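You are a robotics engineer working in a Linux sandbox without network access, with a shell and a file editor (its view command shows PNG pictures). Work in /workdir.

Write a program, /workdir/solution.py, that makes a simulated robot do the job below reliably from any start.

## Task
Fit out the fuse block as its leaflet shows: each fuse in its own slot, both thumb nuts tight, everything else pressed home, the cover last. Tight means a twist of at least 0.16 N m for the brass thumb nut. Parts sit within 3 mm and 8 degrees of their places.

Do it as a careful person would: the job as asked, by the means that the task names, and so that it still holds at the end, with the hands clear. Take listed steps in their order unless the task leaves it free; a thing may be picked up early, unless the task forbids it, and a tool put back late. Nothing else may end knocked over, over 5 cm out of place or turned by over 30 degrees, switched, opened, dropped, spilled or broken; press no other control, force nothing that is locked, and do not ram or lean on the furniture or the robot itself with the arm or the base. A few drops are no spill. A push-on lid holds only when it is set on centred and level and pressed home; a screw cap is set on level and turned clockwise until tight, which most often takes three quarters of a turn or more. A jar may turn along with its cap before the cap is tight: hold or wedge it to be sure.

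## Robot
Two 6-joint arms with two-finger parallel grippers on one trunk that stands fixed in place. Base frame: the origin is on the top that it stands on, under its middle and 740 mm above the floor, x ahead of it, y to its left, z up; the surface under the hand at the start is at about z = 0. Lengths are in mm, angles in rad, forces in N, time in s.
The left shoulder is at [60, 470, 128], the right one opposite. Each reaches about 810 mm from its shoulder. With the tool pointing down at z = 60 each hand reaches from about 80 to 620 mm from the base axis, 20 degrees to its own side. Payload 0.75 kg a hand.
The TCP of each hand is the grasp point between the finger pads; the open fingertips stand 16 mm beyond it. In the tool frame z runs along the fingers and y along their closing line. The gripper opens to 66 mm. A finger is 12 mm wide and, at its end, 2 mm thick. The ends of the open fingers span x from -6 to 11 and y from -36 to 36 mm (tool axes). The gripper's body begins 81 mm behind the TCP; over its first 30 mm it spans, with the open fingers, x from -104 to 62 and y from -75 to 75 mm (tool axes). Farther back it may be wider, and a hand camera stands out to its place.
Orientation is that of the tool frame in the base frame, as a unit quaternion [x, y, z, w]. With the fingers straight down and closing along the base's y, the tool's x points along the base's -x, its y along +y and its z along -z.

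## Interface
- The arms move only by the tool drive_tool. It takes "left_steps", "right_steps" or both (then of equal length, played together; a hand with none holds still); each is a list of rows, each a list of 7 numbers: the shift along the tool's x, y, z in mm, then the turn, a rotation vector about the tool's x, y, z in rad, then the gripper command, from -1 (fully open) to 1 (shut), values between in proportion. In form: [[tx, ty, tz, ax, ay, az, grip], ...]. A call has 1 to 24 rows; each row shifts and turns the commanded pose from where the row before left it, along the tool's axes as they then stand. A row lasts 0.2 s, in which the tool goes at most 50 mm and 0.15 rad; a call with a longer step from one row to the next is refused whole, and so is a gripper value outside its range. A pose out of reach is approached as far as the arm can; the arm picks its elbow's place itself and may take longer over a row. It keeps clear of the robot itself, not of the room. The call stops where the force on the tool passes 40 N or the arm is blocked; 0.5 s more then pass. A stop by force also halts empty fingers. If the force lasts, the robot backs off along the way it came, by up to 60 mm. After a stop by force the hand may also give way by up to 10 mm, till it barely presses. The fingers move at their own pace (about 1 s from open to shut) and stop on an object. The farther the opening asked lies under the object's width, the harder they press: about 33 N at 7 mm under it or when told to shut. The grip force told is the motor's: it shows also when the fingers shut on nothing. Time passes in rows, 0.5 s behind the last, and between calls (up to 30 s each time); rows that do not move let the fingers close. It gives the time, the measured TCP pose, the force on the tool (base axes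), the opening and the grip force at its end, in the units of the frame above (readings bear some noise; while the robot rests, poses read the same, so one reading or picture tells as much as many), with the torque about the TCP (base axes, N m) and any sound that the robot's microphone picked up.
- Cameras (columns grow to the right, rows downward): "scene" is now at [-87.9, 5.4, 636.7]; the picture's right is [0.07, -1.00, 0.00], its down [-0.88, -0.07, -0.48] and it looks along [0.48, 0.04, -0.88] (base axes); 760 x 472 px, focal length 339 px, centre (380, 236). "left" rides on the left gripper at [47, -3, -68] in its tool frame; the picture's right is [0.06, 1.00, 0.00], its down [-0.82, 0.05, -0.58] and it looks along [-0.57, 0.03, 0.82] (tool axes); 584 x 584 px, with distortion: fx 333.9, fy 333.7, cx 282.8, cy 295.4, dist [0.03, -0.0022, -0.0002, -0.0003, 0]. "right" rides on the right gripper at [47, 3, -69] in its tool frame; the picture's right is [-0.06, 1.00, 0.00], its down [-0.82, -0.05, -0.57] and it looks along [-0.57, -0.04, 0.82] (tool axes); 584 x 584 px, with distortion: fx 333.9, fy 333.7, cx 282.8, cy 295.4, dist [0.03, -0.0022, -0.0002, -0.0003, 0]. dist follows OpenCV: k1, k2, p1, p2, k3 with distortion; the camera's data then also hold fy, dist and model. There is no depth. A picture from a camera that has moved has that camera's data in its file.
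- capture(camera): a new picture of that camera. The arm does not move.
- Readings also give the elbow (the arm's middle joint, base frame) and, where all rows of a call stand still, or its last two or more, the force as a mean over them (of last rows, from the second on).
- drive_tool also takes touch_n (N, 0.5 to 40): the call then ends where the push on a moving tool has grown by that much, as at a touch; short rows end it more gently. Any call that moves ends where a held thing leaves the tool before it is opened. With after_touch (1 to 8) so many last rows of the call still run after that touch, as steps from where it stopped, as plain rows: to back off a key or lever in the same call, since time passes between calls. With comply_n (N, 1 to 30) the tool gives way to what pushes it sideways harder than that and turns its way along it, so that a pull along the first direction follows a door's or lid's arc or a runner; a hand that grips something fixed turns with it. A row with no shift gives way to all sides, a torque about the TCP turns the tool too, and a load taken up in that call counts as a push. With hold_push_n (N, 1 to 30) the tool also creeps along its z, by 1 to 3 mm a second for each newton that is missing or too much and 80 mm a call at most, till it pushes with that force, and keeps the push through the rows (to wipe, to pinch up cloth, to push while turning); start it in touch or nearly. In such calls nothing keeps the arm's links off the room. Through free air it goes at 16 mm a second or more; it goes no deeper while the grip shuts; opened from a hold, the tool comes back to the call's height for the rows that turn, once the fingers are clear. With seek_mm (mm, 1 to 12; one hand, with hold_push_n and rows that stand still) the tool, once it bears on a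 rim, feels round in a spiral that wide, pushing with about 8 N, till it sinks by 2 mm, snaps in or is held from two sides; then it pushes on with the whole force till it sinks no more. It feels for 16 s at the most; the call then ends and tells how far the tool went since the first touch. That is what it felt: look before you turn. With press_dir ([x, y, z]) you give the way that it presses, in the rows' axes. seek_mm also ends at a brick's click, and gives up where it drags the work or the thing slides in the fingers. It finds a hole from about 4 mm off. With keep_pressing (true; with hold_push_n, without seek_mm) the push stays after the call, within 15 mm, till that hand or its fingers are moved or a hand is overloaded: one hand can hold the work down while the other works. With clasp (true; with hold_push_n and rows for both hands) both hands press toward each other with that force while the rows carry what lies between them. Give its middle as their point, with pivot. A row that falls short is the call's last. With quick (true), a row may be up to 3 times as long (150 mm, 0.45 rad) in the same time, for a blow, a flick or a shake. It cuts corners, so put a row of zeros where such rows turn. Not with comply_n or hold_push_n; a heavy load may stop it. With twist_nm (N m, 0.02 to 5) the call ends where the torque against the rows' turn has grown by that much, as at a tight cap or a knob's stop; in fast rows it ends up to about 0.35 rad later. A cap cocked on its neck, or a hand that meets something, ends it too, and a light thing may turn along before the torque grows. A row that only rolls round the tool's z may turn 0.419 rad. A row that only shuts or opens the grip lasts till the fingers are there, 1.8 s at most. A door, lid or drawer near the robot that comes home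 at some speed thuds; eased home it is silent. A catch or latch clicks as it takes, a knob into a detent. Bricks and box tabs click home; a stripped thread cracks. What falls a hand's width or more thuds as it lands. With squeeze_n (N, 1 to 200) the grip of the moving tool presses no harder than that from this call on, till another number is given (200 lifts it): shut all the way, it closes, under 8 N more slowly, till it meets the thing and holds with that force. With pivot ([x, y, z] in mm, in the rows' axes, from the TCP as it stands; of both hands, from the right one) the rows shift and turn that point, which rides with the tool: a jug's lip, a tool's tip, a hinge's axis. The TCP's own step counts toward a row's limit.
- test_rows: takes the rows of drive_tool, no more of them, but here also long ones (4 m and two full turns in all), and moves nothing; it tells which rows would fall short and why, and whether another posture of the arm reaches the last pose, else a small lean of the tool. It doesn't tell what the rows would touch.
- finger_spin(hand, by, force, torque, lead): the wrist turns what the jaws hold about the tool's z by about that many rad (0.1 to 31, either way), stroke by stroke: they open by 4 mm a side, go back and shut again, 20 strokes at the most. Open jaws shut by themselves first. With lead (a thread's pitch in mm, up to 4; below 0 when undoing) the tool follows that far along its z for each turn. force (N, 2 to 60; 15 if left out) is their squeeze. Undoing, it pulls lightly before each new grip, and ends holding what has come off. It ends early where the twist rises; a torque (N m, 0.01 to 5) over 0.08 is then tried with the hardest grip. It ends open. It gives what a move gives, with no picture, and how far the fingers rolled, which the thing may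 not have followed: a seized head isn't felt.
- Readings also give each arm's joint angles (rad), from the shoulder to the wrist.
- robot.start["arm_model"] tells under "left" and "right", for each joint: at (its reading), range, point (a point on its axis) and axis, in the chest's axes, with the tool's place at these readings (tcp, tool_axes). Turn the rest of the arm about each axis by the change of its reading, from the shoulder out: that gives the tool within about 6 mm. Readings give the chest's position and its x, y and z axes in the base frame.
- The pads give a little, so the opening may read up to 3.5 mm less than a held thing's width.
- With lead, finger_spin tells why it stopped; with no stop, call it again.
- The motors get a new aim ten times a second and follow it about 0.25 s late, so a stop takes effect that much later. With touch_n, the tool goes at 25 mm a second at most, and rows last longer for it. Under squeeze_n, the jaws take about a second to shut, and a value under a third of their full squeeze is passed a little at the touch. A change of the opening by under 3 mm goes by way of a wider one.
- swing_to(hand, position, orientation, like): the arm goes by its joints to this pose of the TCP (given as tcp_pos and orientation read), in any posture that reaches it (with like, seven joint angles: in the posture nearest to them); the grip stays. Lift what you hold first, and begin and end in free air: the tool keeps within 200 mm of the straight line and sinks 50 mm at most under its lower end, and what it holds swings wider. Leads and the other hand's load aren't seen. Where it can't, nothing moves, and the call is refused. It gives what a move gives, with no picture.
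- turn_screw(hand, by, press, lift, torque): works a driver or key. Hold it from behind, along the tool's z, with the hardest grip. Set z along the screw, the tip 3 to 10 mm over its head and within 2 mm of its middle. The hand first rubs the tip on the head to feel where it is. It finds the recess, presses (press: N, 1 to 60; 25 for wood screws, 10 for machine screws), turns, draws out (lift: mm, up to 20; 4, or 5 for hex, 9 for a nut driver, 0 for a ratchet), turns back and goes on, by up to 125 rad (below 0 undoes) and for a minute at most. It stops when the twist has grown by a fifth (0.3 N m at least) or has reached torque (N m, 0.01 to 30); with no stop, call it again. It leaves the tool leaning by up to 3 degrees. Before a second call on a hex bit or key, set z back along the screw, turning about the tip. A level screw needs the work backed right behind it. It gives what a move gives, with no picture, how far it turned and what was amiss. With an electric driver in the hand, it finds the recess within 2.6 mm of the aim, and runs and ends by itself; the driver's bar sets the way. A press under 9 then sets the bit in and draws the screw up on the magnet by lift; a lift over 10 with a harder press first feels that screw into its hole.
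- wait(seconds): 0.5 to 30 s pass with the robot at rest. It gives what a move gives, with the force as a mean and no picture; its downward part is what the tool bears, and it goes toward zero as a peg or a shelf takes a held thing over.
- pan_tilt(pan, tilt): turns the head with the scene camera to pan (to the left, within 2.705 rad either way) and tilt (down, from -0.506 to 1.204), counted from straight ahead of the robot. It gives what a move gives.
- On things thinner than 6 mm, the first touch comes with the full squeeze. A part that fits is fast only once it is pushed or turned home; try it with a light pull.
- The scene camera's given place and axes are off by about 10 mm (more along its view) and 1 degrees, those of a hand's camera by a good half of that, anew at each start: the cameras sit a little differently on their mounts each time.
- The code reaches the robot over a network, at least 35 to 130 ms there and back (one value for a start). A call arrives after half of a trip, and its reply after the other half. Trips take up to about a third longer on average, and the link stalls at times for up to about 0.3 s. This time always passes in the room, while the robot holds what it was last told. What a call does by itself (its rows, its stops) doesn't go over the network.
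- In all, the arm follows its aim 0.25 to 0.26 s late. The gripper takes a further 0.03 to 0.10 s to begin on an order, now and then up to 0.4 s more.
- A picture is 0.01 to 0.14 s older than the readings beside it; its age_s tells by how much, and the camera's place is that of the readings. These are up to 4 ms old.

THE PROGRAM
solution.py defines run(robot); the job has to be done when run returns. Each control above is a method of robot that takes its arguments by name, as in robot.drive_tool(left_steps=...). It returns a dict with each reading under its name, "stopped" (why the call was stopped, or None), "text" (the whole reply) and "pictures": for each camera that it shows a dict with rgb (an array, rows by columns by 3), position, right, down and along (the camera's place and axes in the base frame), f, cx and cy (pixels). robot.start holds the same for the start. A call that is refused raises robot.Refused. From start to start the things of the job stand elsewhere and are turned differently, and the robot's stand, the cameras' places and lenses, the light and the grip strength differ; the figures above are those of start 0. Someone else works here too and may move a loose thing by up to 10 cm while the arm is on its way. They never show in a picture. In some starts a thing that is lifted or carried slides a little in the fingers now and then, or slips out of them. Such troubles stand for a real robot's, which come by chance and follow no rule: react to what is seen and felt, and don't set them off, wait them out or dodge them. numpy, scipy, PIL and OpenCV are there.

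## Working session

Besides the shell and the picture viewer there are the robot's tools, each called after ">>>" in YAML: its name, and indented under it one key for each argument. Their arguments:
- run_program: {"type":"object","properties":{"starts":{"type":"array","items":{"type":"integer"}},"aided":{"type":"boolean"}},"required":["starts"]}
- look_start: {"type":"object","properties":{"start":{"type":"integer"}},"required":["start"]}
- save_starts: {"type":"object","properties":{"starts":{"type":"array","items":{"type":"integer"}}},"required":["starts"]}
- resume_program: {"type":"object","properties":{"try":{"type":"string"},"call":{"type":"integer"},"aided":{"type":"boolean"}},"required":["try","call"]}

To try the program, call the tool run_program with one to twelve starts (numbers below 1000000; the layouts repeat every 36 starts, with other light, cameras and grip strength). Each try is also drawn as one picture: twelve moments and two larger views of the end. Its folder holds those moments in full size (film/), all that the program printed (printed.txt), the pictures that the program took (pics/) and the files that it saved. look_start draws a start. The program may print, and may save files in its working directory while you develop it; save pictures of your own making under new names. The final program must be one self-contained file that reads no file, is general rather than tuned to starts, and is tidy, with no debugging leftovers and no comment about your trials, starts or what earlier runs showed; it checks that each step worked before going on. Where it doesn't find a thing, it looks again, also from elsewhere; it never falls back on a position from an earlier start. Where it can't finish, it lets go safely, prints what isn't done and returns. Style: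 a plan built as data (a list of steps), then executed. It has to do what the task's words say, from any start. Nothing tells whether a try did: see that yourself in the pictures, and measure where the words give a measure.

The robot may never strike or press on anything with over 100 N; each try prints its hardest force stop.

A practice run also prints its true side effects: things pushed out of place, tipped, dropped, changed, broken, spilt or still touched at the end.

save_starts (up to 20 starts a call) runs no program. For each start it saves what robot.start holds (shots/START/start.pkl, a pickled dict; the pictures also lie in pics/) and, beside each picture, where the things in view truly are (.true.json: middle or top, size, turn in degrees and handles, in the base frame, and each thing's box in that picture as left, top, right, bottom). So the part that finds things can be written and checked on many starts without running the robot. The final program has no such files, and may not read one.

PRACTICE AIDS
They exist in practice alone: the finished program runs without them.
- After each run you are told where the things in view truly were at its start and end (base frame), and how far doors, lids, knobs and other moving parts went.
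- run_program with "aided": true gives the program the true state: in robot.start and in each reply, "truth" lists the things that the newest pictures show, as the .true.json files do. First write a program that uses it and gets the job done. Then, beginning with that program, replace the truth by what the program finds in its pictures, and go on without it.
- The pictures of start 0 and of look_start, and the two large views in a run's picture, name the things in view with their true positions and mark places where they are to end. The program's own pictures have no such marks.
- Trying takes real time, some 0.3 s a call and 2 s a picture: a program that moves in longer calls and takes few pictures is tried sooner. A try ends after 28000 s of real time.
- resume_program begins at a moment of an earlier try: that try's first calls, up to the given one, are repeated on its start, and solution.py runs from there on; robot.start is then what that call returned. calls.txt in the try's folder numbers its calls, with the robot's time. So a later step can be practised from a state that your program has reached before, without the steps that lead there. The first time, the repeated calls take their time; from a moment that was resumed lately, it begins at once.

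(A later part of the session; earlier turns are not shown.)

```bash
cd /workdir && cat src/p3_vision.py src/p4_shapes.py
```

```text
# ---------------------------------------------------------------- pictures

def given_pose(picture):
    pose = shift(*picture["position"])
    pose[:3, :3] = Rotation.from_matrix(np.array([picture["right"], picture["down"], picture["along"]]).T).as_matrix()
    return pose


def ramp(values, zero, one):
    return np.clip((values - zero) / (one - zero), 0, 1)


TABLE_COLOUR = np.array([0.78, 0.74, 0.62], np.float32)
PAINTS = {   # middle and half width of the hue (degrees), then the ranges of saturation and value
    "red": (0, 11, (0.42, 2), (0.2, 9)),
    "orange": (23, 9, (0.55, 2), (0.3, 9)),
    "copper": (21, 10, (0.4, 0.75), (0.2, 9)),
    "wood": (32, 9, (0.42, 0.8), (0.3, 9)),
    "brass": (41, 12, (0.5, 2), (0.1, 9)),
    "yellow": (49, 9, (0.45, 2), (0.45, 9)),
    "green": (155, 25, (0.28, 2), (0.15, 9)),
    "blue": (218, 16, (0.42, 2), (0.2, 9)),
    "purple": (284, 24, (0.22, 2), (0.15, 9)),
    "white": (45, 45, (0.045, 0.15), (0.36, 9)),
    "paper": (0, 360, (-1, 0.15), (0.6, 9)),
    "grey": (0, 360, (-1, 0.145), (0.35, 9)),
    "black": (0, 360, (-1, 0.6), (-1, 0.42)),
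}


class View:
    """A picture of a hand camera with its lens and the posture in which it was taken."""

    def __init__(self, picture, arm, q):
        self.rgb, self.arm, self.q, self.opening = picture["rgb"], arm, q, arm.opening
        self.focal = np.array([picture["f"], picture.get("fy", picture["f"])])
        self.centre = np.array([picture["cx"], picture["cy"]])
        self.dist = np.array(picture.get("dist", np.zeros(5)), float)
        self.paints, self.place, self.placed_with = {}, None, None

    @property
    def hand(self):
        return self.arm.pose(self.q)

    @property
    def pose(self):
        if self.placed_with is not self.arm.mount:   # each calibration brings a new mount
            self.placed_with, self.place = self.arm.mount, self.hand @ self.arm.mount
        return self.place

    @cached_property
    def fingers(self):
        return finger_mask(self)

    @cached_property
    def tones(self):
        return np.log(blur(self.rgb, 0.6) + 25)

    @cached_property
    def hsv(self):
        """The picture's colours under a light in which the table has its usual colour."""
        def lit(image, table):
            return cv2.cvtColor(np.float32(image * TABLE_COLOUR / table), cv2.COLOR_RGB2HSV)

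        image = blur(self.rgb, 0.7)
        bare = cv2.inRange(lit(image[::4, ::4], self.arm.table_colour), (30, 0.15, 0.4), (65, 0.34, 1.2)) > 0
        return lit(image, np.median(image[::4, ::4][bare], 0) if bare.mean() > 0.06 else self.arm.table_colour)

    def table_colour(self):
        pixels = self.rgb[::4, ::4][~self.fingers[::4, ::4]]
        return np.median(pixels[pixels.sum(1) >= np.percentile(pixels.sum(1), 35)], 0).astype(np.float32)

    def paint(self, name):
        """From 0 to 255, how much each pixel has that colour, or one of several."""
        if name not in self.paints and " " in name:
            self.paints[name] = np.max([self.paint(one) for one in name.split()], 0)
        if name not in self.paints:
            middle, half, (pale, strong), (dark, light) = PAINTS[name]
            hue, saturation, value = cv2.split(self.hsv)
            soft = 0.03 if strong < 0.2 else 0.1
            self.paints[name] = np.uint8(
                255 * ramp(np.abs(wrap(hue - middle, 360)), 1.25 * half, 0.75 * half)
                * ramp(saturation, pale - soft, pale + soft) * ramp(saturation, strong + soft, strong - soft)
                * ramp(value, dark - 0.08, dark + 0.08) * ramp(value, light + 0.15, light - 0.15))
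        return self.paints[name]

    def project(self, points, pose=None):
        local = apply(inv(self.pose if pose is None else pose), points)
        x, y = np.moveaxis(local[..., :2] / np.maximum(local[..., 2:], 1.0), -1, 0)
        k1, k2, p1, p2, k3 = self.dist
        r2 = np.minimum(x * x + y * y, 4.0)
        scale = 1 + r2 * (k1 + r2 * (k2 + r2 * k3))
        return np.stack([x * scale + 2 * p1 * x * y + p2 * (r2 + 2 * x * x),
                         y * scale + 2 * p2 * x * y + p1 * (r2 + 2 * y * y)], -1) * self.focal + self.centre

    def shows(self, pixels, border=8):
        """Which pixels lie in the picture and beside the hand's own fingers."""
        size = np.array(self.rgb.shape[1::-1])
        cells = np.clip(np.int32(pixels), 0, size - 1)
        return np.all((pixels > border) & (pixels < size - border), -1) & ~self.fingers[cells[..., 1], cells[..., 0]]

    def from_above(self, image, xs, ys, height):
        """The image as seen straight from above on a level plane: rows follow xs, columns ys."""
        pixels = self.project(np.stack(np.broadcast_arrays(xs[:, None], ys[None], height), -1))
        return sample(image, pixels)


def sample(image, pixels):
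    """The image's values at an array of pixels."""
    count = pixels.size // 2
    table = np.zeros((count // 512 + 1, 512, 2), np.float32)
    table.reshape(-1, 2)[:count] = pixels.reshape(-1, 2)
    values = cv2.remap(image, table, None, cv2.INTER_LINEAR, borderMode=cv2.BORDER_REPLICATE)
    return values.reshape(-1, *image.shape[2:])[:count].reshape(pixels.shape[:-1] + image.shape[2:])


def blur(image, sigma):
    return cv2.GaussianBlur(np.asarray(image, np.float32), (0, 0), sigma)


def find_edges(image, pixels, normals, reach):
    """The steepest rise of the image along each normal: its place and its steepness (0 where there is none)."""
    steps = np.arange(-reach - 1, reach + 1.01, 0.5)
    values = sample(image, pixels[:, None] + normals[:, None] * steps[None, :, None])
    slopes, steps = values[:, 2:] - values[:, :-2], steps[1:-1]
    best = np.clip(np.argmax(slopes * (1 - 0.3 * (steps / reach) ** 2), 1), 1, len(steps) - 2)
    before, peak, after = (slopes[np.arange(len(best)), best + k] for k in (-1, 0, 1))
    inside = np.all((pixels > reach) & (pixels < np.array(image.shape[1::-1]) - reach - 1), 1)
    found = inside & (peak >= before) & (peak >= after)
    offset = steps[best] + 0.25 * (before - after) / np.minimum(before - 2 * peak + after, -1e-3)
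    return pixels + normals * offset[:, None], np.where(found, np.maximum(peak, 0), 0)


def align(view, image, camera, points, tangents, normals, reaches, prior, contrast=12.0):
    """Moves a camera pose till the model's edges, bright on their normals' side, lie on those of the image.

    Gives the pose, its information matrix (for steps scaled by LEVER) and which points found their edge.
    """
    first = camera
    for reach in reaches:
        pixels = view.project(points, camera)
        along = view.project(points + 0.1 * tangents, camera) - pixels
        across = along[:, ::-1] * [1, -1] / np.maximum(norm(along), 1e-9)[:, None]
        across *= np.sign(np.sum((view.project(points + 0.1 * normals, camera) - pixels) * across, 1))[:, None]
        edges, steepness = find_edges(image, pixels, across, reach)
        for _ in range(3):
            misses, slopes = jacobian(
                lambda step: np.sum((view.project(points, nudge(camera, step / LEVER)) - edges) * across, 1), np.zeros(6))
            weights = np.clip(steepness / contrast - 0.3, 0, 1) / (1 + (misses / (0.2 * reach)) ** 2)
            information = slopes.T @ (slopes * weights[:, None])
            pull = prior * gap(first, camera) * LEVER
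            step = np.linalg.solve(information + prior * np.eye(6), -slopes.T @ (weights * misses) - pull)
            camera = nudge(camera, step / LEVER)
    return camera, information, (weights > 0) & (np.abs(misses) < 1)


# ---------------------------------------------------------------- the block's printed top and the fingers

BLOCK_TOP = 40.0
LABEL_X, FUSE_X, FUSE_YS = -40.6, -24.0, 76.0 - 23.0 * np.arange(6)
SOCKET_X, RELAY_YS, FLASHER_Y = 21.8, (69.05, 25.0), -21.05


def block_print():
    """The printed rectangles in the block's frame: x, y, length, width and whether they are light (1) or dark (-1)."""
    shapes = []
    for y in FUSE_YS:
        shapes += [(FUSE_X, y, 23.9, 10.75, 1), (LABEL_X, y, 6.0, 16.3, 1)]
        shapes += [(FUSE_X + side * 4.63, y, 6.6, 2.1, -1) for side in (-1, 1)]
    for y in (*RELAY_YS, FLASHER_Y):
        shapes.append((SOCKET_X, y, 32.2, 32.2, 1))
    for side in (-1, 1):
        shapes.append((SOCKET_X, FLASHER_Y + side * 6.0, 7.2, 2.1, -1))
        for y in RELAY_YS:
            shapes += [(SOCKET_X, y + side * 8.42, 7.2, 2.1, -1), (SOCKET_X + side * 8.42, y, 2.1, 7.2, -1)]
    return shapes


def print_edges():
    points, normals = [], []
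    for (x, y, length, width, light), side, axis in product(block_print(), (-1, 1), (0, 1)):
        outward, along = np.eye(3)[axis] * side, np.eye(3)[1 - axis]
        depth, span = (length, width) if axis == 0 else (width, length)
        count = int(span / 2.5)
        for i in range(count):
            points.append([x, y, 0] + outward * depth / 2 + along * ((i + 0.5) / count - 0.5) * (span - 1.5))
            normals.append(-light * outward)
    return np.array(points), np.cross(normals, [0, 0, 1]), np.array(normals)


PRINT_EDGES = print_edges()


def search_block(view):
    """A first guess at the block's pose, from matching its print over the table."""
    def detail(image):
        return blur(image, 1) - blur(image, 5)

    xs, ys = np.arange(60.0, 460), np.arange(-260.0, 260)
    brightness = np.log(view.rgb.max(-1).astype(np.float32) + 20)
    best = (0, None)
    for height in BLOCK_TOP + np.array([-16, -8, 0, 8, 16]):
        top = np.clip(detail(view.from_above(brightness, xs, ys, height)), -0.15, 0.15)
        for yaw in np.arange(-12, 13, 3) * DEG:
            pattern = np.zeros((130, 210), np.float32)
            for x, y, length, width, light in block_print():
                corners = apply(turn(z=yaw), [[x + a * length / 2, y + b * width / 2, 0]
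                                              for a, b in ((1, 1), (1, -1), (-1, -1), (-1, 1))])
                cv2.fillConvexPoly(pattern, np.int32((corners[:, 1::-1] + [105, 65]) * 16), float(light > 0), shift=4)
            _, score, _, (column, row) = cv2.minMaxLoc(cv2.matchTemplate(top, detail(pattern), cv2.TM_CCORR))
            if score > best[0]:
                best = score, shift(xs[row + 65], ys[column + 105], height) @ turn(z=yaw)
    return best[1]


def finger_outline(opening):
    """Points, tangents and outward normals of the fingers' outline near their tips, in the tool frame."""
    lines = (([-2.48, 0.06, 15.1], [-10.2, 1.08, -18.9], 18), ([-0.5, 0, 17.1], [6.8, 0, 17.1], 8),
             ([8.81, 2.16, 14.1], [17.56, 9.42, -18.9], 18))
    points, tangents = [], []
    for side, (start, end, count) in product((-1, 1), lines):
        line = (np.linspace(start, end, count) + [0, opening / 2, 0]) * [1, side, 1]
        points.append(line)
        tangents.append(np.tile((line[-1] - line[0]) / norm(line[-1] - line[0]), (count, 1)))
    points = np.vstack(points)
    return points, np.vstack(tangents), np.c_[points[:, 0] - 4, 0 * points[:, 1], 5 + 0 * points[:, 2]]


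def finger_mask(view):
    """True where the picture shows the hand's own fingers."""
    mask = np.zeros(view.rgb.shape[:2], np.uint8)
    corners = np.array([[-3, -0.5, 18], [9.3, -0.5, 18], [-3, 3, 18], [9.3, 3, 18],
                        [-18, 0, -45], [26, 0, -45], [-18, 24, -45], [26, 24, -45]])
    for side in (-1, 1):
        pixels = view.project((corners + [0, view.opening / 2, 0]) * [1, side, 1], view.arm.mount)
        cv2.fillConvexPoly(mask, cv2.convexHull(np.int32(pixels)), 1)
    return mask > 0


def sight_block(view, block, share):
    """The camera's pose in the block's frame and its information, or None if too little of the print shows."""
    camera = inv(block) @ view.pose
    free = view.shows(view.project(PRINT_EDGES[0], camera))
    if free.sum() < 100:
        return None
    camera, information, found = align(view, blur(view.rgb.max(-1), 0.7), camera,
                                       *(part[free] for part in PRINT_EDGES), (8, 5, 3, 2, 2), 1e-3)
    return (camera, information) if found.sum() > max(100, share * free.sum()) else None


def sight_fingers(views):
    """The camera's pose in the tool frame and its information, from pictures taken with open fingers."""
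    image = blur(np.percentile([view.rgb.mean(-1) for view in views], 85, axis=0), 0.8)
    outline = finger_outline(np.mean([view.opening for view in views]))
    camera, information, found = align(views[0], image, views[0].arm.given_mount, *outline, (45, 25, 12, 6, 3, 3), 0.02)
    return (camera, information) if found.mean() > 0.7 else None


class Calibration:
    """Fits the block's pose, the joints' offsets and the cameras' mounts to all sightings so far."""

    SPREAD = np.r_[[0.03] * 6, [4.0] * 3, [0.008] * 3]   # of an arm's offsets and of its camera's mount

    def __init__(self, arms):
        self.arms, self.block = arms, None
        self.sightings, self.fingers = [], {}
        self.values = np.zeros(3 + 12 * len(arms))

    @staticmethod
    def whiten(information, floor):
        """The root of the information once a floor of uncertainty (mm) is added to the picture's own."""
        covariance = 2 * np.linalg.inv(information + 1e-3 * np.eye(6)) + floor ** 2 * np.eye(6)
        return np.linalg.cholesky(np.linalg.inv(covariance)).T

    def add_block(self, view, search=False):
        guess = search_block(view) if search else self.block
        sighting = sight_block(view, guess, 0.7 if search else 0.45)
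        if sighting is None:
            return False
        if self.block is None:
            self.values[:3] = guess[0, 3], guess[1, 3], heading(guess) * 200
        self.sightings.append((view.arm, view.q, sighting[0], self.whiten(sighting[1], 0.35)))
        self.update()
        return True

    def add_fingers(self, views):
        sighting = sight_fingers(views)
        if sighting is not None:
            self.fingers[views[0].arm] = sighting[0], self.whiten(sighting[1], 0.1)
        return sighting is not None

    def misfit(self, values):
        self.block = shift(values[0], values[1], BLOCK_TOP) @ turn(z=values[2] / 200)
        for arm, own in zip(self.arms, values[3:].reshape(-1, 12) * self.SPREAD):
            arm.offsets, arm.mount = own[:6], nudge(arm.given_mount, own[6:])
        to_block = inv(self.block)
        parts = [values[3:]]
        parts += [root @ (gap(seen, arm.mount) * LEVER) for arm, (seen, root) in self.fingers.items()]
        parts += [root @ (gap(seen, to_block @ arm.pose(q) @ arm.mount) * LEVER) for arm, q, seen, root in self.sightings]
        return np.concatenate(parts)

    def update(self):
        for _ in range(2):
            misses, slopes = jacobian(self.misfit, self.values, 1e-3)
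            self.values -= np.linalg.lstsq(slopes, misses, rcond=None)[0]
        self.misfit(self.values)
# ---------------------------------------------------------------- shapes and their fit to pictures

class Solid:
    """A convex solid between two level outlines, with sample points along its edges."""

    def __init__(self, outline, low, high, taper=1.0, paint=None, at=np.eye(4)):
        count = len(outline)
        foot = apply(at, np.c_[outline, np.full(count, low)])
        top = apply(at, np.c_[np.array(outline) * taper, np.full(count, high)])
        self.corners, self.paint = np.vstack([foot, top]), paint
        sides = np.cross(np.roll(foot, -1, 0) - foot, top - foot)
        sides /= norm(sides)[:, None]
        up = at[:3, 2]
        self.normals = np.vstack([sides, up, -up])
        self.levels = np.max(self.corners @ self.normals.T, 0)
        samples = []
        for i in range(count):
            after = (i + 1) % count
            for start, end, face, soft in ((foot[i], foot[after], -up, 0), (top[i], top[after], up, 0),
                                           (foot[i], top[i], sides[i - 1], count > 4)):
                length = norm(end - start)
                pieces = int(np.clip(length / 2.2 + 0.5, 0, 4 if soft else 12))
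                for share in (np.arange(pieces) + 0.5) / max(pieces, 1):
                    samples.append([*(start + share * (end - start)), *(end - start) / length, *sides[i], *face, soft,
                                    min(length / pieces, 4)])
        self.points, self.tangents, self.face_a, self.face_b, rest = np.split(np.float32(samples), [3, 6, 9, 12], 1)
        self.sharp, self.lengths = rest[:, 0] == 0, rest[:, 1]

    def hides(self, points, eye):
        """Which points lie behind or inside the solid, as seen from the eye."""
        height = points @ self.normals.T - self.levels + 0.05
        rate = (eye - points) @ self.normals.T
        cross = -height / np.where(np.abs(rate) < 1e-9, 1e-9, rate)
        return np.max(np.where(rate < 0, cross, 0), -1) < np.min(np.where(rate >= 0, cross, 1), -1)


def box(length, width, low, high, **options):
    return Solid(np.array([[1, 1], [-1, 1], [-1, -1], [1, -1]]) * [length / 2, width / 2], low, high, **options)


def drum(radius, low, high, **options):
    angles = np.linspace(0, 2 * PI, max(12, int(2 * radius)), endpoint=False)
    return Solid(radius * np.c_[np.cos(angles), np.sin(angles)], low, high, **options)


def apply_each(poses, points):
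    return np.einsum("nij,nj->ni", poses[:, :3, :3], points) + poses[:, :3, 3]


def visible_edges(view, solids, poses, screens):
    """For each solid, the edge points that the view shows of each pose.

    Gives the solid and for each point: its pose's number, its pixel, the pixel's step for a mm outward, whether it
    lies on the outline, and the length of edge for which it stands.
    """
    eye = view.pose[:3, 3]
    eyes = np.einsum("nji,nj->ni", poses[:, :3, :3], eye - poses[:, :3, 3])
    for solid in solids:
        front_a, front_b = (eyes @ face.T > np.sum(solid.points * face, 1) for face in (solid.face_a, solid.face_b))
        which, point = np.nonzero((front_a ^ front_b) | (front_a & solid.sharp))
        if solid is not solids[0]:
            free = ~solids[0].hides(solid.points[point], eyes[which])
            which, point = which[free], point[free]
        points, rays = solid.points[point], eyes[which] - solid.points[point]
        across = np.cross(solid.tangents[point], rays) / norm(rays)[:, None]
        foreshortening = norm(across) + 1e-6
        across *= (np.sign(np.sum(across * (solid.face_a + solid.face_b)[point], 1)) / foreshortening)[:, None]
        placed = apply_each(poses[which], points)
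        pixels = view.project(placed)
        shown = view.shows(pixels)
        for screen in screens:
            shown &= ~screen.hides(placed, eye)
        yield (solid, which, pixels, view.project(apply_each(poses[which], points + across)) - pixels,
               (front_a ^ front_b)[which, point], solid.lengths[point] * foreshortening * shown)


def likeness(views, solids, poses, reach, screens):
    """For each pose, the length of edge that the views bear out within the reach, and the length that they show."""
    borne, shown = np.zeros(len(poses)), np.zeros(len(poses))
    for view in views:
        for solid, which, pixels, outward, rim, length in visible_edges(view, solids, poses, screens):
            step = outward * np.maximum(reach, 0.8 / (norm(outward) + 1e-6))[:, None]
            contrast = norm(sample(view.tones, pixels - step) - sample(view.tones, pixels + step))
            alike = contrast / (contrast + 0.12 + 0.1 * reach)
            if solid.paint:
                inside, outside = (sample(view.paint(solid.paint), pixels + side * step) / 255 for side in (-1, 1))
                alike = np.where(rim, 0.5 * alike + 0.8 * (inside - outside), (0.3 + 0.7 * alike) * np.minimum(inside, outside))
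            length = np.where(rim, length, 0.5 * length) * (1 if solid.paint else 0.6)
            borne += np.bincount(which, alike * length, len(poses))
            shown += np.bincount(which, length, len(poses))
    return borne, shown


def fit(solids, views, starts, spread, axes=np.eye(4), screens=(), doubt=None, effort=500):
    """Moves a shape from its starting poses, by about the spread along and about the axes, to where it fits the views.

    The better starts are kept and searched round ever more finely. Gives the best pose and its match, which is
    about 0.6 for clear edges and under 0.3 for none.
    """
    random = np.random.default_rng(0)
    poses, spread = np.array(starts).reshape(-1, 4, 4), np.array(spread, float)
    middle, corners = solids[0].corners.mean(0), np.vstack([solid.corners for solid in solids])
    blur_mm = max(spread[:3].max(), 0.5 * norm(corners - middle).max() * spread[3:].max())
    for stage, fineness in enumerate(np.geomspace(1, 0.1 / max(blur_mm, 0.5), 10)):
        brood = max(4, effort // len(poses))
        steps = random.normal(size=(len(poses), brood, 6)) * spread * fineness * (np.arange(brood) > 0)[:, None]
        steps = (steps.reshape(-1, 2, 3) @ axes[:3, :3].T).reshape(-1, 6)
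        tried = np.repeat(poses, brood, 0)
        centres = tried[:, :3, :3] @ middle + tried[:, :3, 3] + steps[:, :3]
        tried[:, :3, :3] = Rotation.from_rotvec(steps[:, 3:]).as_matrix() @ tried[:, :3, :3]
        tried[:, :3, 3] = centres - tried[:, :3, :3] @ middle
        borne, shown = likeness(views, solids, tried, np.clip(0.8 * blur_mm * fineness, 0.3, 0.7 * blur_mm + 0.3), screens)
        scores = borne - 0.27 * shown - (doubt(tried) if doubt else 0)
        best = np.arange(len(poses)) * brood + scores.reshape(-1, brood).argmax(1)
        best = best[np.argsort(-scores[best])][:max(1, int(len(poses) * (0.45 if len(poses) > 20 else 0.65)))]
        poses, effort = tried[best], max(120, int(effort * 0.8))
    return poses[0], borne[best[0]] / (shown[best[0]] + 10)
```

```bash
cd /workdir && cat src/p5_room.py src/p6_parts.py
```

```text
# ---------------------------------------------------------------- keeping clear; a thing is an array of its corners

STUD_XS, STUD_Y, STUD_TOP = (28.1, -28.1), -73.0, 28.5
REST_SIZE, LEAFLET_WIDTH = (124, 224, 14), 420


def cuboid(length, width, height, at):
    return apply(at, list(product((-length / 2, length / 2), (-width / 2, width / 2), (0, height))))


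def column(radius, height, at):
    return apply(at, [[radius * np.cos(a), radius * np.sin(a), height] for a in np.arange(12) * PI / 6])


def robot_things():
    things = [column(50, 50, shift()), column(33, 400, shift()), column(31, 400, shift(-15))]
    for y in (-470, 470):
        things += [column(103, 20, shift(60, y)), column(80, 150, shift(60, y)), cuboid(200, 140, 60, shift(-70, y))]
    return things


def block_things(block):
    foot = block @ shift(z=-BLOCK_TOP)
    things = [cuboid(*size, foot) for size in ((142, 258, 8), (118, 198, 14), (28, 240, 17), (108, 190, BLOCK_TOP))]
    return things + [column(3, STUD_TOP, block @ shift(x, STUD_Y)) for x in STUD_XS]


def leaflet_things(foot):
    """The leaflet, which leans back from its foot, as a flight of steps."""
    return [cuboid(200 - 0.7 * height, LEAFLET_WIDTH + 10, height + 22, foot @ shift(100 + 0.35 * height))
            for height in range(0, 265, 22)]


class Relief:
    """The height of the things over each point of the table, each thing widened by a margin."""

    CORNER = np.array([-200, -850])

    def __init__(self, things, margin=0):
        self.heights = np.zeros((1050, 1700), np.int16)
        for corners in sorted(things, key=lambda corners: corners[:, 2].max()):
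            outline = cv2.convexHull(np.int32((corners[:, :2] - self.CORNER)[:, ::-1] * 16))
            top = round(corners[:, 2].max())
            cv2.fillConvexPoly(self.heights, outline, top, shift=4)
            if margin:
                cv2.polylines(self.heights, [outline], True, top, 2 * margin, shift=4)

    def __call__(self, points):
        cells = np.clip(np.int32(points[..., :2] - self.CORNER + 0.5), 0, np.array(self.heights.shape) - 1)
        return self.heights[cells[..., 0], cells[..., 1]]

    def hides(self, points, eye):
        """Which points cannot be seen from the eye."""
        rays = (eye - points) / np.maximum(eye[2] - points[..., 2:], 1)
        return np.any([self(points + rise * rays) > points[..., 2] + rise for rise in (8, 16, 26, 45, 80, 120)], 0)


def lattice(low, high, pitch):
    """Points on the surface of a box."""
    axes = [np.linspace(a, b, int(np.ceil((b - a) / pitch)) + 1) for a, b in zip(low, high)]
    points = np.array(list(product(*axes)))
    return points[np.any((points == low) | (points == high), 1)]


def finger_points():
    """Points on the finger that lies toward the tool's +y, when the jaws are shut."""
    return np.array([[x, y, TIP[2] - depth] for depth in np.r_[0:20:4, 20:101:8]
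                     for x in np.linspace(max(-2 - 0.24 * depth, -22), min(8.3 + 0.28 * depth, 26), 3)
                     for y in (0, min(2 + 0.28 * depth + 0.002 * depth ** 2, 28))])


TIP = np.array([3.2, 0, 17])   # the middle of the fingers' ends, in the tool frame
FINGER = finger_points()
PALM = np.vstack([lattice([-25, -75, -115], [25, 75, -81], 17), lattice([34, -15, -95], [62, 15, -58], 15),
                  lattice([-104, -26, -160], [-25, 26, -111], 18), lattice([-40, -45, -215], [40, 45, -115], 25)])


def hand_points(opening):
    finger = FINGER + [0, opening / 2, 0]
    return np.vstack([finger, finger * [1, -1, 1], PALM])


class Room:
    """The things that a hand has to keep clear of."""

    MARGINS = (1, 4, 10, 22)

    def __init__(self, things):
        self.ground = Relief(things)
        self.widened = [Relief(things, margin) for margin in self.MARGINS]

    def margin(self, pose, points):
        """The widest margin that points in the tool frame keep; those near the fingertips may stand on things."""
        placed = apply(pose, points)
        heed = np.clip((TIP[2] - points[:, 2]) / 100, 0, 1)
        kept = 0
        for margin, relief in zip(self.MARGINS, self.widened):
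            if np.any(placed[:, 2] + 0.3 < relief(placed) + heed * (margin + 3)):
                break
            kept = margin
        return kept

    def route(self, arm, goal, points):
        """The postures that lead the points to the goal with the least close passing."""
        def risk(path):
            total = 0.0
            for start, end in zip([arm.q, *path], path):
                span = np.abs(end - start) @ [500, 500, 400, 150, 200, 100]
                shares = np.linspace(0, 1, int(span / 15) + 2)[1:]
                for share in shares:
                    pose = arm.pose(start + share * (end - start))
                    placed = apply(pose, points)
                    near, wide = (np.min(placed[:, 2] - relief(placed)) for relief in self.widened[1::2])
                    barred = pose[2, 3] < 120 and arm.from_foot(pose, arm.opening) < FOOT_BULGE
                    total += span / len(shares) * (1 + 30 * (wide < 25) + 300 * barred + 1000 * (near < 4))
            return total

        def raised(q, height):
            lifted = arm.nearest(arm.lifted(arm.pose(q), max(0, height - arm.pose(q)[2, 3])))
            return q if lifted is None or abs(lifted[5] - q[5]) > 1.5 else lifted

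        paths = [[goal]] + [[raised(arm.q, height), raised(goal, height), goal] for height in (110, 160, 210, 270)]
        start, end = paths[3][:2]
        aside = arm.solve(pointing([270, 0.6 * arm.chain.shoulder[1], 250]))
        paths.append([start, np.r_[aside[:5], start[5]], np.r_[aside[:5], end[5]], end, goal])
        return min(paths, key=risk)


def pointing(point, yaw=0.0, lean=0.0, toward=None):
    """A tool pose with the camera looking along the yaw, and the wrist leant toward a bearing (or along the yaw)."""
    toward = yaw if toward is None else toward
    return shift(*point) @ turn(z=toward) @ turn(y=lean) @ turn(z=yaw - toward) @ DOWN
# ---------------------------------------------------------------- the parts; each has its origin at its foot, z up as fitted

UPRIGHT, ON_SIDE, ON_END, ON_HEAD = np.eye(4), turn(x=PI / 2), turn(y=PI / 2), turn(x=PI)
ROUND = 12   # the number of turns about z that stand for all turns


@dataclass(eq=False)
class Kind:
    name: str
    shape: list           # its solids, the body first
    paint: str            # the colour by which it is searched for
    patch: tuple          # length, width and height of that colour as it lies
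    sure: float           # the match from which a fit to pictures is taken for it
    turns: int            # how many turns about z leave it the same
    lies: tuple           # the ways in which it can rest, the usual one first
    widths: tuple         # of the body, for fingers that close along x, y and z (0: not so)
    pinch: tuple          # how high the fingers take it, and how far their ends reach beyond that
    entry: float          # how high over its seat it meets the studs or the slots
    bite: float           # how far beyond that it is first sent
    push: float           # the force that snaps it home, in N (0: it only rests there)
    lean: float = 30      # how far the hand may lean to fit it, in degrees

    @cached_property
    def corners(self):
        return np.vstack([solid.corners for solid in self.shape] + [np.zeros(3)])

    @cached_property
    def middle(self):
        return self.shape[0].corners.mean(0)

    @cached_property
    def radius(self):
        return norm(self.corners[:, :2]).max()

    def laid(self, point, attitude):
        """The pose in that attitude that rests on the height of the point, with the body over it."""
        middle = apply(attitude, self.middle)
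        return shift(*point - np.r_[middle[:2], apply(attitude, self.corners)[:, 2].min()]) @ attitude

    def things(self, pose):
        return [apply(pose, solid.corners) for solid in self.shape]


def blades(length, height, places, paint):
    return [box(length, 0.8, 0, height, paint=paint, at=place) for place in places]


def fuse(colour):
    shape = [box(18.4, 5.8, 7.9, 19.8, paint=colour)] + blades(4.8, 7.9, [shift(-4.63), shift(4.63)], None)
    return Kind(f"{colour} fuse", shape, colour, (13, 13, 5), 0.4 if colour == "white" else 0.33, 2,
                (ON_SIDE, ON_HEAD, UPRIGHT, ON_END), (19, 6, 20), (15.5, 3.5), 7, 1.5, 20, lean=45)


STRIP = Kind("main fuse strip", [box(24, 18, 0, 14, paint="purple"), box(76, 16, 0, 1.6, paint="copper"),
                                 *(drum(4, 1.6, 1.7, at=shift(x)) for x in STUD_XS)],
             "purple", (20, 20, 12), 0.4, 2, (UPRIGHT, ON_HEAD, ON_SIDE), (0, 18, 14), (8, 4.5), 26, 5, 0)
NUT = Kind("thumb nut", [drum(11.8, 4, 13, paint="brass"), drum(3.2, 13, 13.1), drum(6.5, 0, 4), drum(3.2, -0.1, 0)],
           "brass", (22, 22, 12), 0.44, ROUND, (UPRIGHT, ON_HEAD, ON_SIDE), (23, 0, 13), (8.5, 4.5), 19, 5, 0)
BOOT = Kind("stud boot", [drum(7.5, 0, 15, taper=0.83, paint="red")],
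            "red", (13, 13, 12), 0.59, ROUND, (UPRIGHT, ON_SIDE, ON_HEAD), (15, 0, 15), (8.5, 4.5), 10.5, 5, 15)
RELAY = Kind("relay", [box(28, 28, 11, 36.3, paint="black grey"),
                       *blades(6.3, 11, [turn(z=i * PI / 2) @ shift(y=8.42) for i in range(4)], None)],
             "black grey", (28, 28, 34), 0.35, 4, (UPRIGHT, ON_SIDE, ON_HEAD), (28, 0, 0), (26, 7), 10.5, 1.5, 30)
FLASHER = Kind("flasher", [drum(14.7, 11, 44.5)],
               "grey", (27, 27, 45), 0.33, ROUND, (UPRIGHT, ON_SIDE, ON_HEAD), (29, 0, 0), (29, 8), 10.5, 1.5, 30, lean=0)
COVER = Kind("cover", [box(54.5, 12.8, 70.5, 95, paint="black"), box(197, 117, 0, 70.5)],
             "black", (54, 13, 92), 0.45, 2, (UPRIGHT,), (54.5, 13, 0), (83, 9), 26, 5, 27)
FUSES = [fuse(colour) for colour in ("red", "yellow", "orange", "green", "blue", "white")]
STANDING_FUSE = (19, 6, 18)   # its patch of colour
FLASHER_BLADES = blades(6.3, 11, [shift(y=-6), shift(y=6)], "brass")
```

```bash
cd /workdir && cat src/p7_search.py src/p8_bench.py
```

```text
# ---------------------------------------------------------------- finding things in pictures

def patch_filter(length, width, yaw, pitch):
    """Weights that give a patch's mean less that of a band round it. A patch as long as wide is round."""
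    half = int((np.hypot(length, width) / 2 + 12) / pitch) + 1
    x, y = np.mgrid[-half:half + 1, -half:half + 1] * pitch
    along, across = np.cos(yaw) * x + np.sin(yaw) * y, np.cos(yaw) * y - np.sin(yaw) * x
    outside = (np.hypot(x, y) - length / 2 if length == width
               else np.maximum(np.abs(along) - length / 2, np.abs(across) - width / 2))
    patch, band = outside <= 0, (outside > 4) & (outside <= 12)
    return np.float32(patch / patch.sum() - band / band.sum())


class Chart:
    """Several views laid over a stretch of the ground."""

    PITCH = 2

    def __init__(self, views, ground, low, high):
        grid = np.mgrid[low[0]:high[0]:self.PITCH, low[1]:high[1]:self.PITCH]
        self.points = np.dstack([*grid, ground(np.dstack(grid))]).astype(np.float32)
        self.views, lifted = views, self.points + [0, 0, 12]
        self.open = [(norm(lifted - view.pose[:3, 3]) < 2.4 * view.pose[2, 3]) & ~ground.hides(lifted, view.pose[:3, 3])
                     for view in views]

    def peaks(self, paint, patch, allowed, yaws=(0,), count=9):
        """The places, best first, where the views agree on a patch of the paint: (score, pose on the ground)."""
        painted, seen = np.zeros(self.points.shape[:2]), 0.3
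        for view, in_sight in zip(self.views, self.open):
            pixels = view.project(self.points + [0, 0, patch[2]])
            in_sight = in_sight & view.shows(pixels)
            painted, seen = painted + sample(view.paint(paint), pixels) * in_sight, seen + in_sight
        scores = np.array([cv2.filter2D(np.float32(painted / seen / 255), -1, patch_filter(*patch[:2], yaw, self.PITCH))
                           for yaw in yaws])
        best, found = scores.max(0) * allowed, []
        while len(found) < count and best.max() > 0.05:
            cell = np.unravel_index(np.argmax(best), best.shape)
            found.append((best[cell], shift(*self.points[cell]) @ turn(z=yaws[np.argmax(scores[:, cell[0], cell[1]])])))
            best[norm(self.points[..., :2] - self.points[cell][:2]) < 0.6 * max(patch[:2]) + 10] = 0
        return found


def best_views(views, point):
    return sorted(views, key=lambda view: norm(view.pose[:3, 3] - point) + 1000 * ~view.shows(view.project(point), 25))[:3]


def unrest(kind, ground, poses):
    """How far each pose is from one in which the part would rest: afloat or sunk, overhanging, or aslant on level ground."""
    points = np.vstack([kind.middle, kind.shape[0].points[::3], kind.corners])
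    placed = np.swapaxes(poses[:, :3, :3] @ points.T, 1, 2) + poses[:, None, :3, 3]
    heights, below = placed[..., 2], ground(placed)
    afloat = np.abs(np.min(heights - below, 1))
    overhang = heights.min(1) - below[:, 0]
    ups = np.abs(poses[:, 2, :3])
    slant = np.arccos(np.clip(np.maximum(ups[:, 2], norm(ups[:, :2]) if kind.turns == ROUND else ups[:, :2].max(1)), 0, 1))
    return 3 * np.maximum(afloat - 2.5, 0) + 6 * np.maximum(overhang - 2.5, 0) + 80 * slant * (np.ptp(below, axis=1) == 0)


def recognise(kind, views, point, ground, screens, any_way=False):
    """The pose near the point in which a part of the kind, lying as usual or in any way, fits best, and its match."""
    random = np.random.default_rng(0)
    lies, count, tilt = (kind.lies[:1] + kind.lies, 600, 0.35) if any_way else (kind.lies[:1], 40, 0)
    starts = []
    for i in range(count):
        spot = point + random.normal(size=3) * 2.5
        attitude = turn(*random.normal(size=2) * tilt * (i % 3 > 0)) @ turn(z=2 * PI * i / count) @ lies[i % len(lies)]
        starts.append(kind.laid(np.r_[spot[:2], ground(spot)], attitude))
    spread = [2, 2, 2, 0.2, 0.2, 0.2] if any_way else [2.5, 2.5, 1, 0, 0, 0.1]
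    return fit(kind.shape, views, starts, spread, screens=screens, doubt=partial(unrest, kind, ground), effort=4000 if any_way else 500)


def identify(kind, views, point, ground, screens):
    """The pose of a part of the kind near the point, or None if there is none."""
    pose, match = recognise(kind, views, point, ground, screens)
    note("level", kind.name, pose[:3, 3], match)  #DBG
    if match < 0.6 and len(kind.lies) > 1:
        other, other_match = recognise(kind, views, point, ground, screens, any_way=True)
        note("free", other[:3, 3], other[2, :3], other_match)  #DBG
        if other_match > match + (0.1 if match > 0.45 else 0.05):
            pose, match = other, max(match, other_match - 0.1)
    if match < kind.sure:
        return None
    if kind.turns == ROUND:
        pose = pose @ turn(z=np.arctan2(-pose[2, 0], pose[2, 1]))   # its x level, for the fingers to close along
    corners = apply(pose, kind.corners)
    return shift(z=np.clip(np.max(ground(corners) - corners[:, 2]), -3, 3) * (np.ptp(ground(corners)) == 0)) @ pose
# ---------------------------------------------------------------- what is known of the table, and how to learn more

# Poses of the left hand, mirrored for the right: x, y, z, then yaw, pitch and roll in degrees.
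PARKED = (330, 420, 280, 0, 0, 0)
OVER_BLOCK = ((30, 0, 190, 0, 10, 0), (10, 10, 150, -80, 0, 0), (0, -10, 140, 80, 10, 0), (0, 30, 130, 0, 15, -20),
              (0, 30, 130, -90, -30, 0))
OVER_TABLE = ((200, 60, 280, 0, 30, 0), (400, 140, 280, 45, 30, 0), (380, 380, 280, 20, 25, 0),
              (410, 380, 280, -90, 30, 0), (130, 440, 250, -90, 25, 0))
TABLE = np.array([[-40, -580], [650, 580]])


def mirrored(arm, x, y, z, yaw, pitch, roll):
    side = np.sign(arm.chain.shoulder[1])
    return shift(x, side * y, z) @ turn(z=side * yaw * DEG) @ turn(y=pitch * DEG) @ turn(x=side * roll * DEG) @ DOWN


@dataclass(eq=False)
class Hint:
    """A patch of colour that may be a part."""
    kind: Kind
    score: float
    point: np.ndarray


class Bench:
    """The arms, the things on the table, and the looks that find them."""

    def __init__(self, robot, kinds):
        self.arms = [Arm(robot, side) for side in ("left", "right")]
        self.calibration = Calibration(self.arms)
        self.fixed = robot_things()
        self.loose = list(kinds)   # the parts that are yet to be fitted
        self.cover = None          # its pose while it stands on the table
        self.hints = []
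        self.strays = set()        # the kinds that may have come to lie on the block

    @property
    def block(self):
        return self.calibration.block

    @property
    def screens(self):
        return [box(108, 190, 8 - BLOCK_TOP, 0, at=self.block)]

    def nearest_first(self, point):
        return sorted(self.arms, key=lambda arm: apart(arm.chain.shoulder, point))

    def room(self, hints=True):
        things = self.fixed + (COVER.things(self.cover) if self.cover is not None else [])
        for hint in self.hints:
            if hints and hint.score > 0.5 and hint.kind is not COVER and hint.point[2] < 1:
                things.append(column(0.75 * hint.kind.patch[0], hint.kind.patch[2] + 2, shift(*hint.point[:2])))
        return Room(things)

    def forget(self, kind, pose):
        """Takes a part that is about to be picked up out of the obstacles."""
        self.hints = [hint for hint in self.hints if apart(hint.point, apply(pose, kind.middle)) > 0.5 * kind.radius + 14]
        if kind is COVER:
            self.cover = None

    def travel(self, arm, q, load=np.zeros((0, 3)), rest=1, alone=True):
        """Takes the arm, with the points of its load, to the posture; the other arm makes way first."""
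        for other in self.arms:
            if alone and other is not arm:
                self.park(other)
        if q is None:
            raise Setback(f"the {arm.side} arm does not reach there")
        arm.follow(self.room().route(arm, q, np.vstack([hand_points(arm.opening), load])), rest)

    def park(self, arm):
        if arm.miss(mirrored(arm, *PARKED)) > 30:
            self.travel(arm, arm.solve(mirrored(arm, *PARKED)), rest=0, alone=False)

    def look_from(self, arm, q):
        arm.grip = -1.0
        self.travel(arm, q, rest=2)
        return arm.look()

    def calibrate(self):
        """Finds the block, and from it and the fingers where each hand and its camera truly are."""
        for arm in self.arms:
            arm.swing(arm.solve(mirrored(arm, *PARKED)))
        for arm in self.arms:
            views, sighted = [], 0
            for guess in ((250, 0), (250, 120), (250, -120), (330, 0), (180, 0)):
                for spot in OVER_BLOCK:
                    middle = guess if self.block is None else self.block[:2, 3]
                    views.append(self.look_from(arm, arm.nearest(shift(*middle) @ mirrored(arm, *spot))))
                    sighted += self.calibration.add_block(views[-1], search=True)
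                    if self.block is None:
                        break
                if sighted >= 4:
                    break
            fingers = self.calibration.add_fingers(views)
            note("calibrated", arm.side, sighted, len(views), fingers)  #DBG
            if sighted < 3:
                raise Setback(f"the {arm.side} camera does not find the block")
            self.calibration.update()
        self.fixed += block_things(self.block)
        note("block", self.block[:3, 3], heading(self.block) / DEG)  #DBG

    def survey(self):
        """Looks over the whole table."""
        views = []
        for arm in self.arms[::-1]:
            own = [self.look_from(arm, arm.nearest(mirrored(arm, *spot))) for spot in OVER_TABLE]
            arm.table_colour = np.median([view.table_colour() for view in own], 0).astype(np.float32)
            views += own
        return views

    def take_stock(self):
        """Finds the leaflet, the fuse rest and the cover, and notes where the other parts seem to lie."""
        views = self.survey()
        chart = Chart(views, Relief(self.fixed), *TABLE)
        beyond = (chart.points[..., 0] > self.block[0, 3] + 90) & (chart.points[..., 0] < 600)
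        for _, foot in chart.peaks("paper", (12, LEAFLET_WIDTH, 6), beyond, np.arange(-6, 7, 1.5) * DEG, 1):
            self.fixed += leaflet_things(foot @ shift(-10))
            note("leaflet", foot[:3, 3])  #DBG
        for _, rest in chart.peaks("wood", REST_SIZE, 1, count=1):
            self.fixed.append(cuboid(*REST_SIZE, shift(*rest[:2, 3])))
            note("rest", rest[:3, 3])  #DBG
        self.take_hints(views)
        fits = [recognise(COVER, views, hint.point, Relief(self.fixed), self.screens)
                for hint in self.hints if hint.kind is COVER]
        note("covers", [(pose[:2, 3].round(), round(match, 2)) for pose, match in fits])  #DBG
        if fits:
            self.cover = max(fits, key=lambda found: found[1])[0]
            self.hints = [hint for hint in self.hints if apart(hint.point, self.cover[:3, 3]) > 50]
            self.hints.append(Hint(COVER, 1, self.cover[:3, 3]))

    def take_hints(self, views, stretch=TABLE, close=False):
        """Adds the patches that the views show in that stretch to the hints, in place of those that they repeat."""
        ground = Relief(self.fixed)
        chart = Chart(views, ground, *np.clip(stretch, *TABLE))
        heights, local = chart.points[..., 2], np.abs(apply(shift(-LABEL_X) @ inv(self.block), chart.points))
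        in_reach = np.min([apart(chart.points, arm.chain.shoulder) for arm in self.arms], 0) < 690
        on_table = in_reach & (heights < 18) & (Relief(robot_things(), 12)(chart.points) == 0)
        on_block = (heights == BLOCK_TOP) & (local[..., 0] > 8)
        for kind in dict.fromkeys(self.loose):
            allowed = on_table | (on_block & (kind in self.strays))
            found = chart.peaks(kind.paint, kind.patch, allowed, np.arange(12 if kind is COVER else 1) * PI / 12)
            if close and kind in FUSES:
                standing = chart.peaks(kind.paint, STANDING_FUSE, on_table & (heights > 0), np.arange(6) * PI / 6, 2)
                found += [(0.75 * score, pose) for score, pose in standing]
            for score, pose in found:
                point = pose[:3, 3]
                if "grey" in kind.paint and score > 0.25:   # shadows have this colour too, but not the shape
                    score = 0.3 * score + recognise(kind, best_views(views, point), point, ground, self.screens)[1]
                same = [hint for hint in self.hints if hint.kind is kind and apart(hint.point, point) < 20]
                if score > max([0.1] + [0.7 * hint.score for hint in same]):
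                    self.hints = [hint for hint in self.hints if hint not in same] + [Hint(kind, score, point)]

    def look_at(self, point, heights=(85, 130), aside=0):
        """Two views of the point from different sides, which also renew the hints round it.

        They are as steep as may be, or at about 45 degrees if the hand is to stand aside by some way.
        """
        arm = self.nearest_first(point)[0]
        room, hand = self.room(), hand_points(FULL_OPENING)
        outward = (point - arm.chain.shoulder) * [1, 1, 0]
        bearing = np.arctan2(outward[1], outward[0])
        options = []
        for spin, lean, back, height in product((0, -50, 50, -100, 100), (0, 20, -15, -30), (0, 45, 90, -40), heights):
            yaw = bearing + spin * DEG
            stand = point - back * outward / norm(outward) + [-aside * np.cos(yaw), -aside * np.sin(yaw), height]
            pose = pointing(stand, yaw, lean * DEG, bearing)
            q, camera = arm.solve(pose), pose @ arm.mount
            ray, local = point - camera[:3, 3], apply(inv(camera), point)
            across, down = local[:2] / local[2]
            if q is None or abs(across) > 0.25 + max(0, -down - 0.25) or abs(down) > 0.6:
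                continue
            slope = -ray[2] / norm(ray)
            cost = norm(ray) + (800 * abs(slope - 0.7) if aside else 150 * (1 - slope)) + 0.1 * abs(spin) + 0.3 * abs(lean)
            if room.margin(pose, hand) >= 10 and pose[0, 3] > -30:
                options.append((cost + 3 / arm.leeway(q) + 200 * room.ground.hides(point, camera[:3, 3]), spin, q))
        views = []
        while options and len(views) < 2:
            _, spin, q = min(options, key=lambda option: option[0])
            options = [option for option in options if abs(option[1] - spin) > 60]
            with suppress(Setback):
                views.append(self.look_from(arm, q))
        if views:
            self.hints = [hint for hint in self.hints if apart(hint.point, point) > 45]
            self.take_hints(views, point[:2] + [[-140], [140]], close=True)
        return views

    def look_at_seat(self, kind, seat):
        """The pose of a part that stands in or over the seat, or None."""
        views = self.look_at(apply(seat, kind.middle))
        starts = [shift(z=height) @ seat for height in np.linspace(-6, kind.entry, 12)]
        pose, match = fit(kind.shape, views, starts, [1, 1, 2, 0.05, 0.05, 0.03], screens=self.screens)
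        note("at seat", (inv(seat) @ pose)[:3, 3], match)  #DBG
        return pose if match > kind.sure and apart(pose[:3, 3], seat[:3, 3]) < 3 else None

    def examine(self, kind, views, point):
        """The pose of a part of the kind near the point, or None. One that may lie oddly is looked at from the side too."""
        ground = Relief(self.fixed)
        pose = identify(kind, views, point, ground, self.screens)
        if pose is not None and (kind in self.strays or abs(pose[2, 2] - kind.lies[0][2, 2]) > 0.1):
            middle = apply(pose, kind.middle)
            views = views + self.look_at(middle, heights=(62, 85), aside=75)
            pose = identify(kind, views, np.r_[middle[:2], point[2]], ground, self.screens)
        return pose

    def find(self, kind):
        """The pose of a loose part of the kind: looks at the hints, and looks for more where they fail."""
        visited = []

        def rounds():
            """For each round, the least score of a hint that is looked at, and how many are at most."""
            yield 0.4, 3
            for point in visited[:1]:
                self.look_at(point, heights=(190, 230))
            yield 0.4, 2
            for x, y in product((-65, 65), (-110, 0, 110)):
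                self.look_at(apply(self.block, [x, y, 10 - BLOCK_TOP]))
            yield 0.2, 6
            self.take_hints(self.survey())
            visited.clear()
            yield 0.1, 10

        for least, count in rounds():
            for _ in range(count):
                hints = [hint for hint in self.hints if hint.kind is kind and hint.score > least
                         and all(apart(hint.point, point) > 20 for point in visited)]
                if not hints:
                    break
                point = max(hints, key=lambda hint: hint.score).point
                visited.append(point)
                note("look at", kind.name, point, max(hint.score for hint in hints))  #DBG
                views = self.look_at(point + [0, 0, kind.patch[2] / 2])
                near = [hint for hint in self.hints if hint.kind is kind and apart(hint.point, point) < 40]
                if views and near:
                    point = max(near, key=lambda hint: hint.score).point
                    visited.append(point)
                    pose = self.examine(kind, views, point)
                    if pose is not None:
                        return pose
        raise Lost(f"no {kind.name} is to be seen")

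    def block_in(self, view):
        """The block's pose as this view puts it, which makes up for what the calibration leaves in its posture."""
        sighting = sight_block(view, self.block, 0.3)
        if sighting is None:
            note("block not sighted")  #DBG
            return self.block
        step = gap(self.block, view.pose @ inv(sighting[0]))
        note("block here", step[:3], step[3:] / DEG)  #DBG
        return nudge(self.block, step * [1, 1, 0, 0, 0, 1]) if norm(step[:3]) < 4 else self.block

    def way_out(self, point):
        """The level direction that leads away from the things round the point."""
        ring = np.array([[np.cos(angle), np.sin(angle), 0] for angle in np.arange(24) * PI / 12])
        relief = self.room().widened[2]
        way = -sum(np.minimum(relief(point + radius * ring), 50) for radius in (15, 30, 45, 60)) @ ring + [0.1, 0, 0]
        return way / norm(way)

    def free_spots(self):
        """Points on the table with room round them: some that both arms reach, some close to either."""
        grid = np.mgrid[60:520:5, -520:520:5].transpose(1, 2, 0)
        free = 5 * cv2.distanceTransform(np.uint8(self.room().widened[1](grid) == 0), cv2.DIST_L2, 5)
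        spans = np.array([apart(grid, arm.chain.shoulder[:2]) for arm in self.arms])
        spots = []
        for excess, enough in [(spans.max(0) - 560, 60)] * 3 + [(np.abs(span - 380) - 80, 130) for span in spans]:
            score = np.minimum(free, enough) - 0.5 * np.maximum(excess, 0) - 0.02 * apart(grid, self.block[:2, 3])
            for spot, _ in spots:
                score[apart(grid, spot[:2]) < 70] = -np.inf
            cell = np.unravel_index(np.argmax(score), score.shape)
            spots.append((np.r_[grid[cell], 0], free[cell]))
        return spots
```

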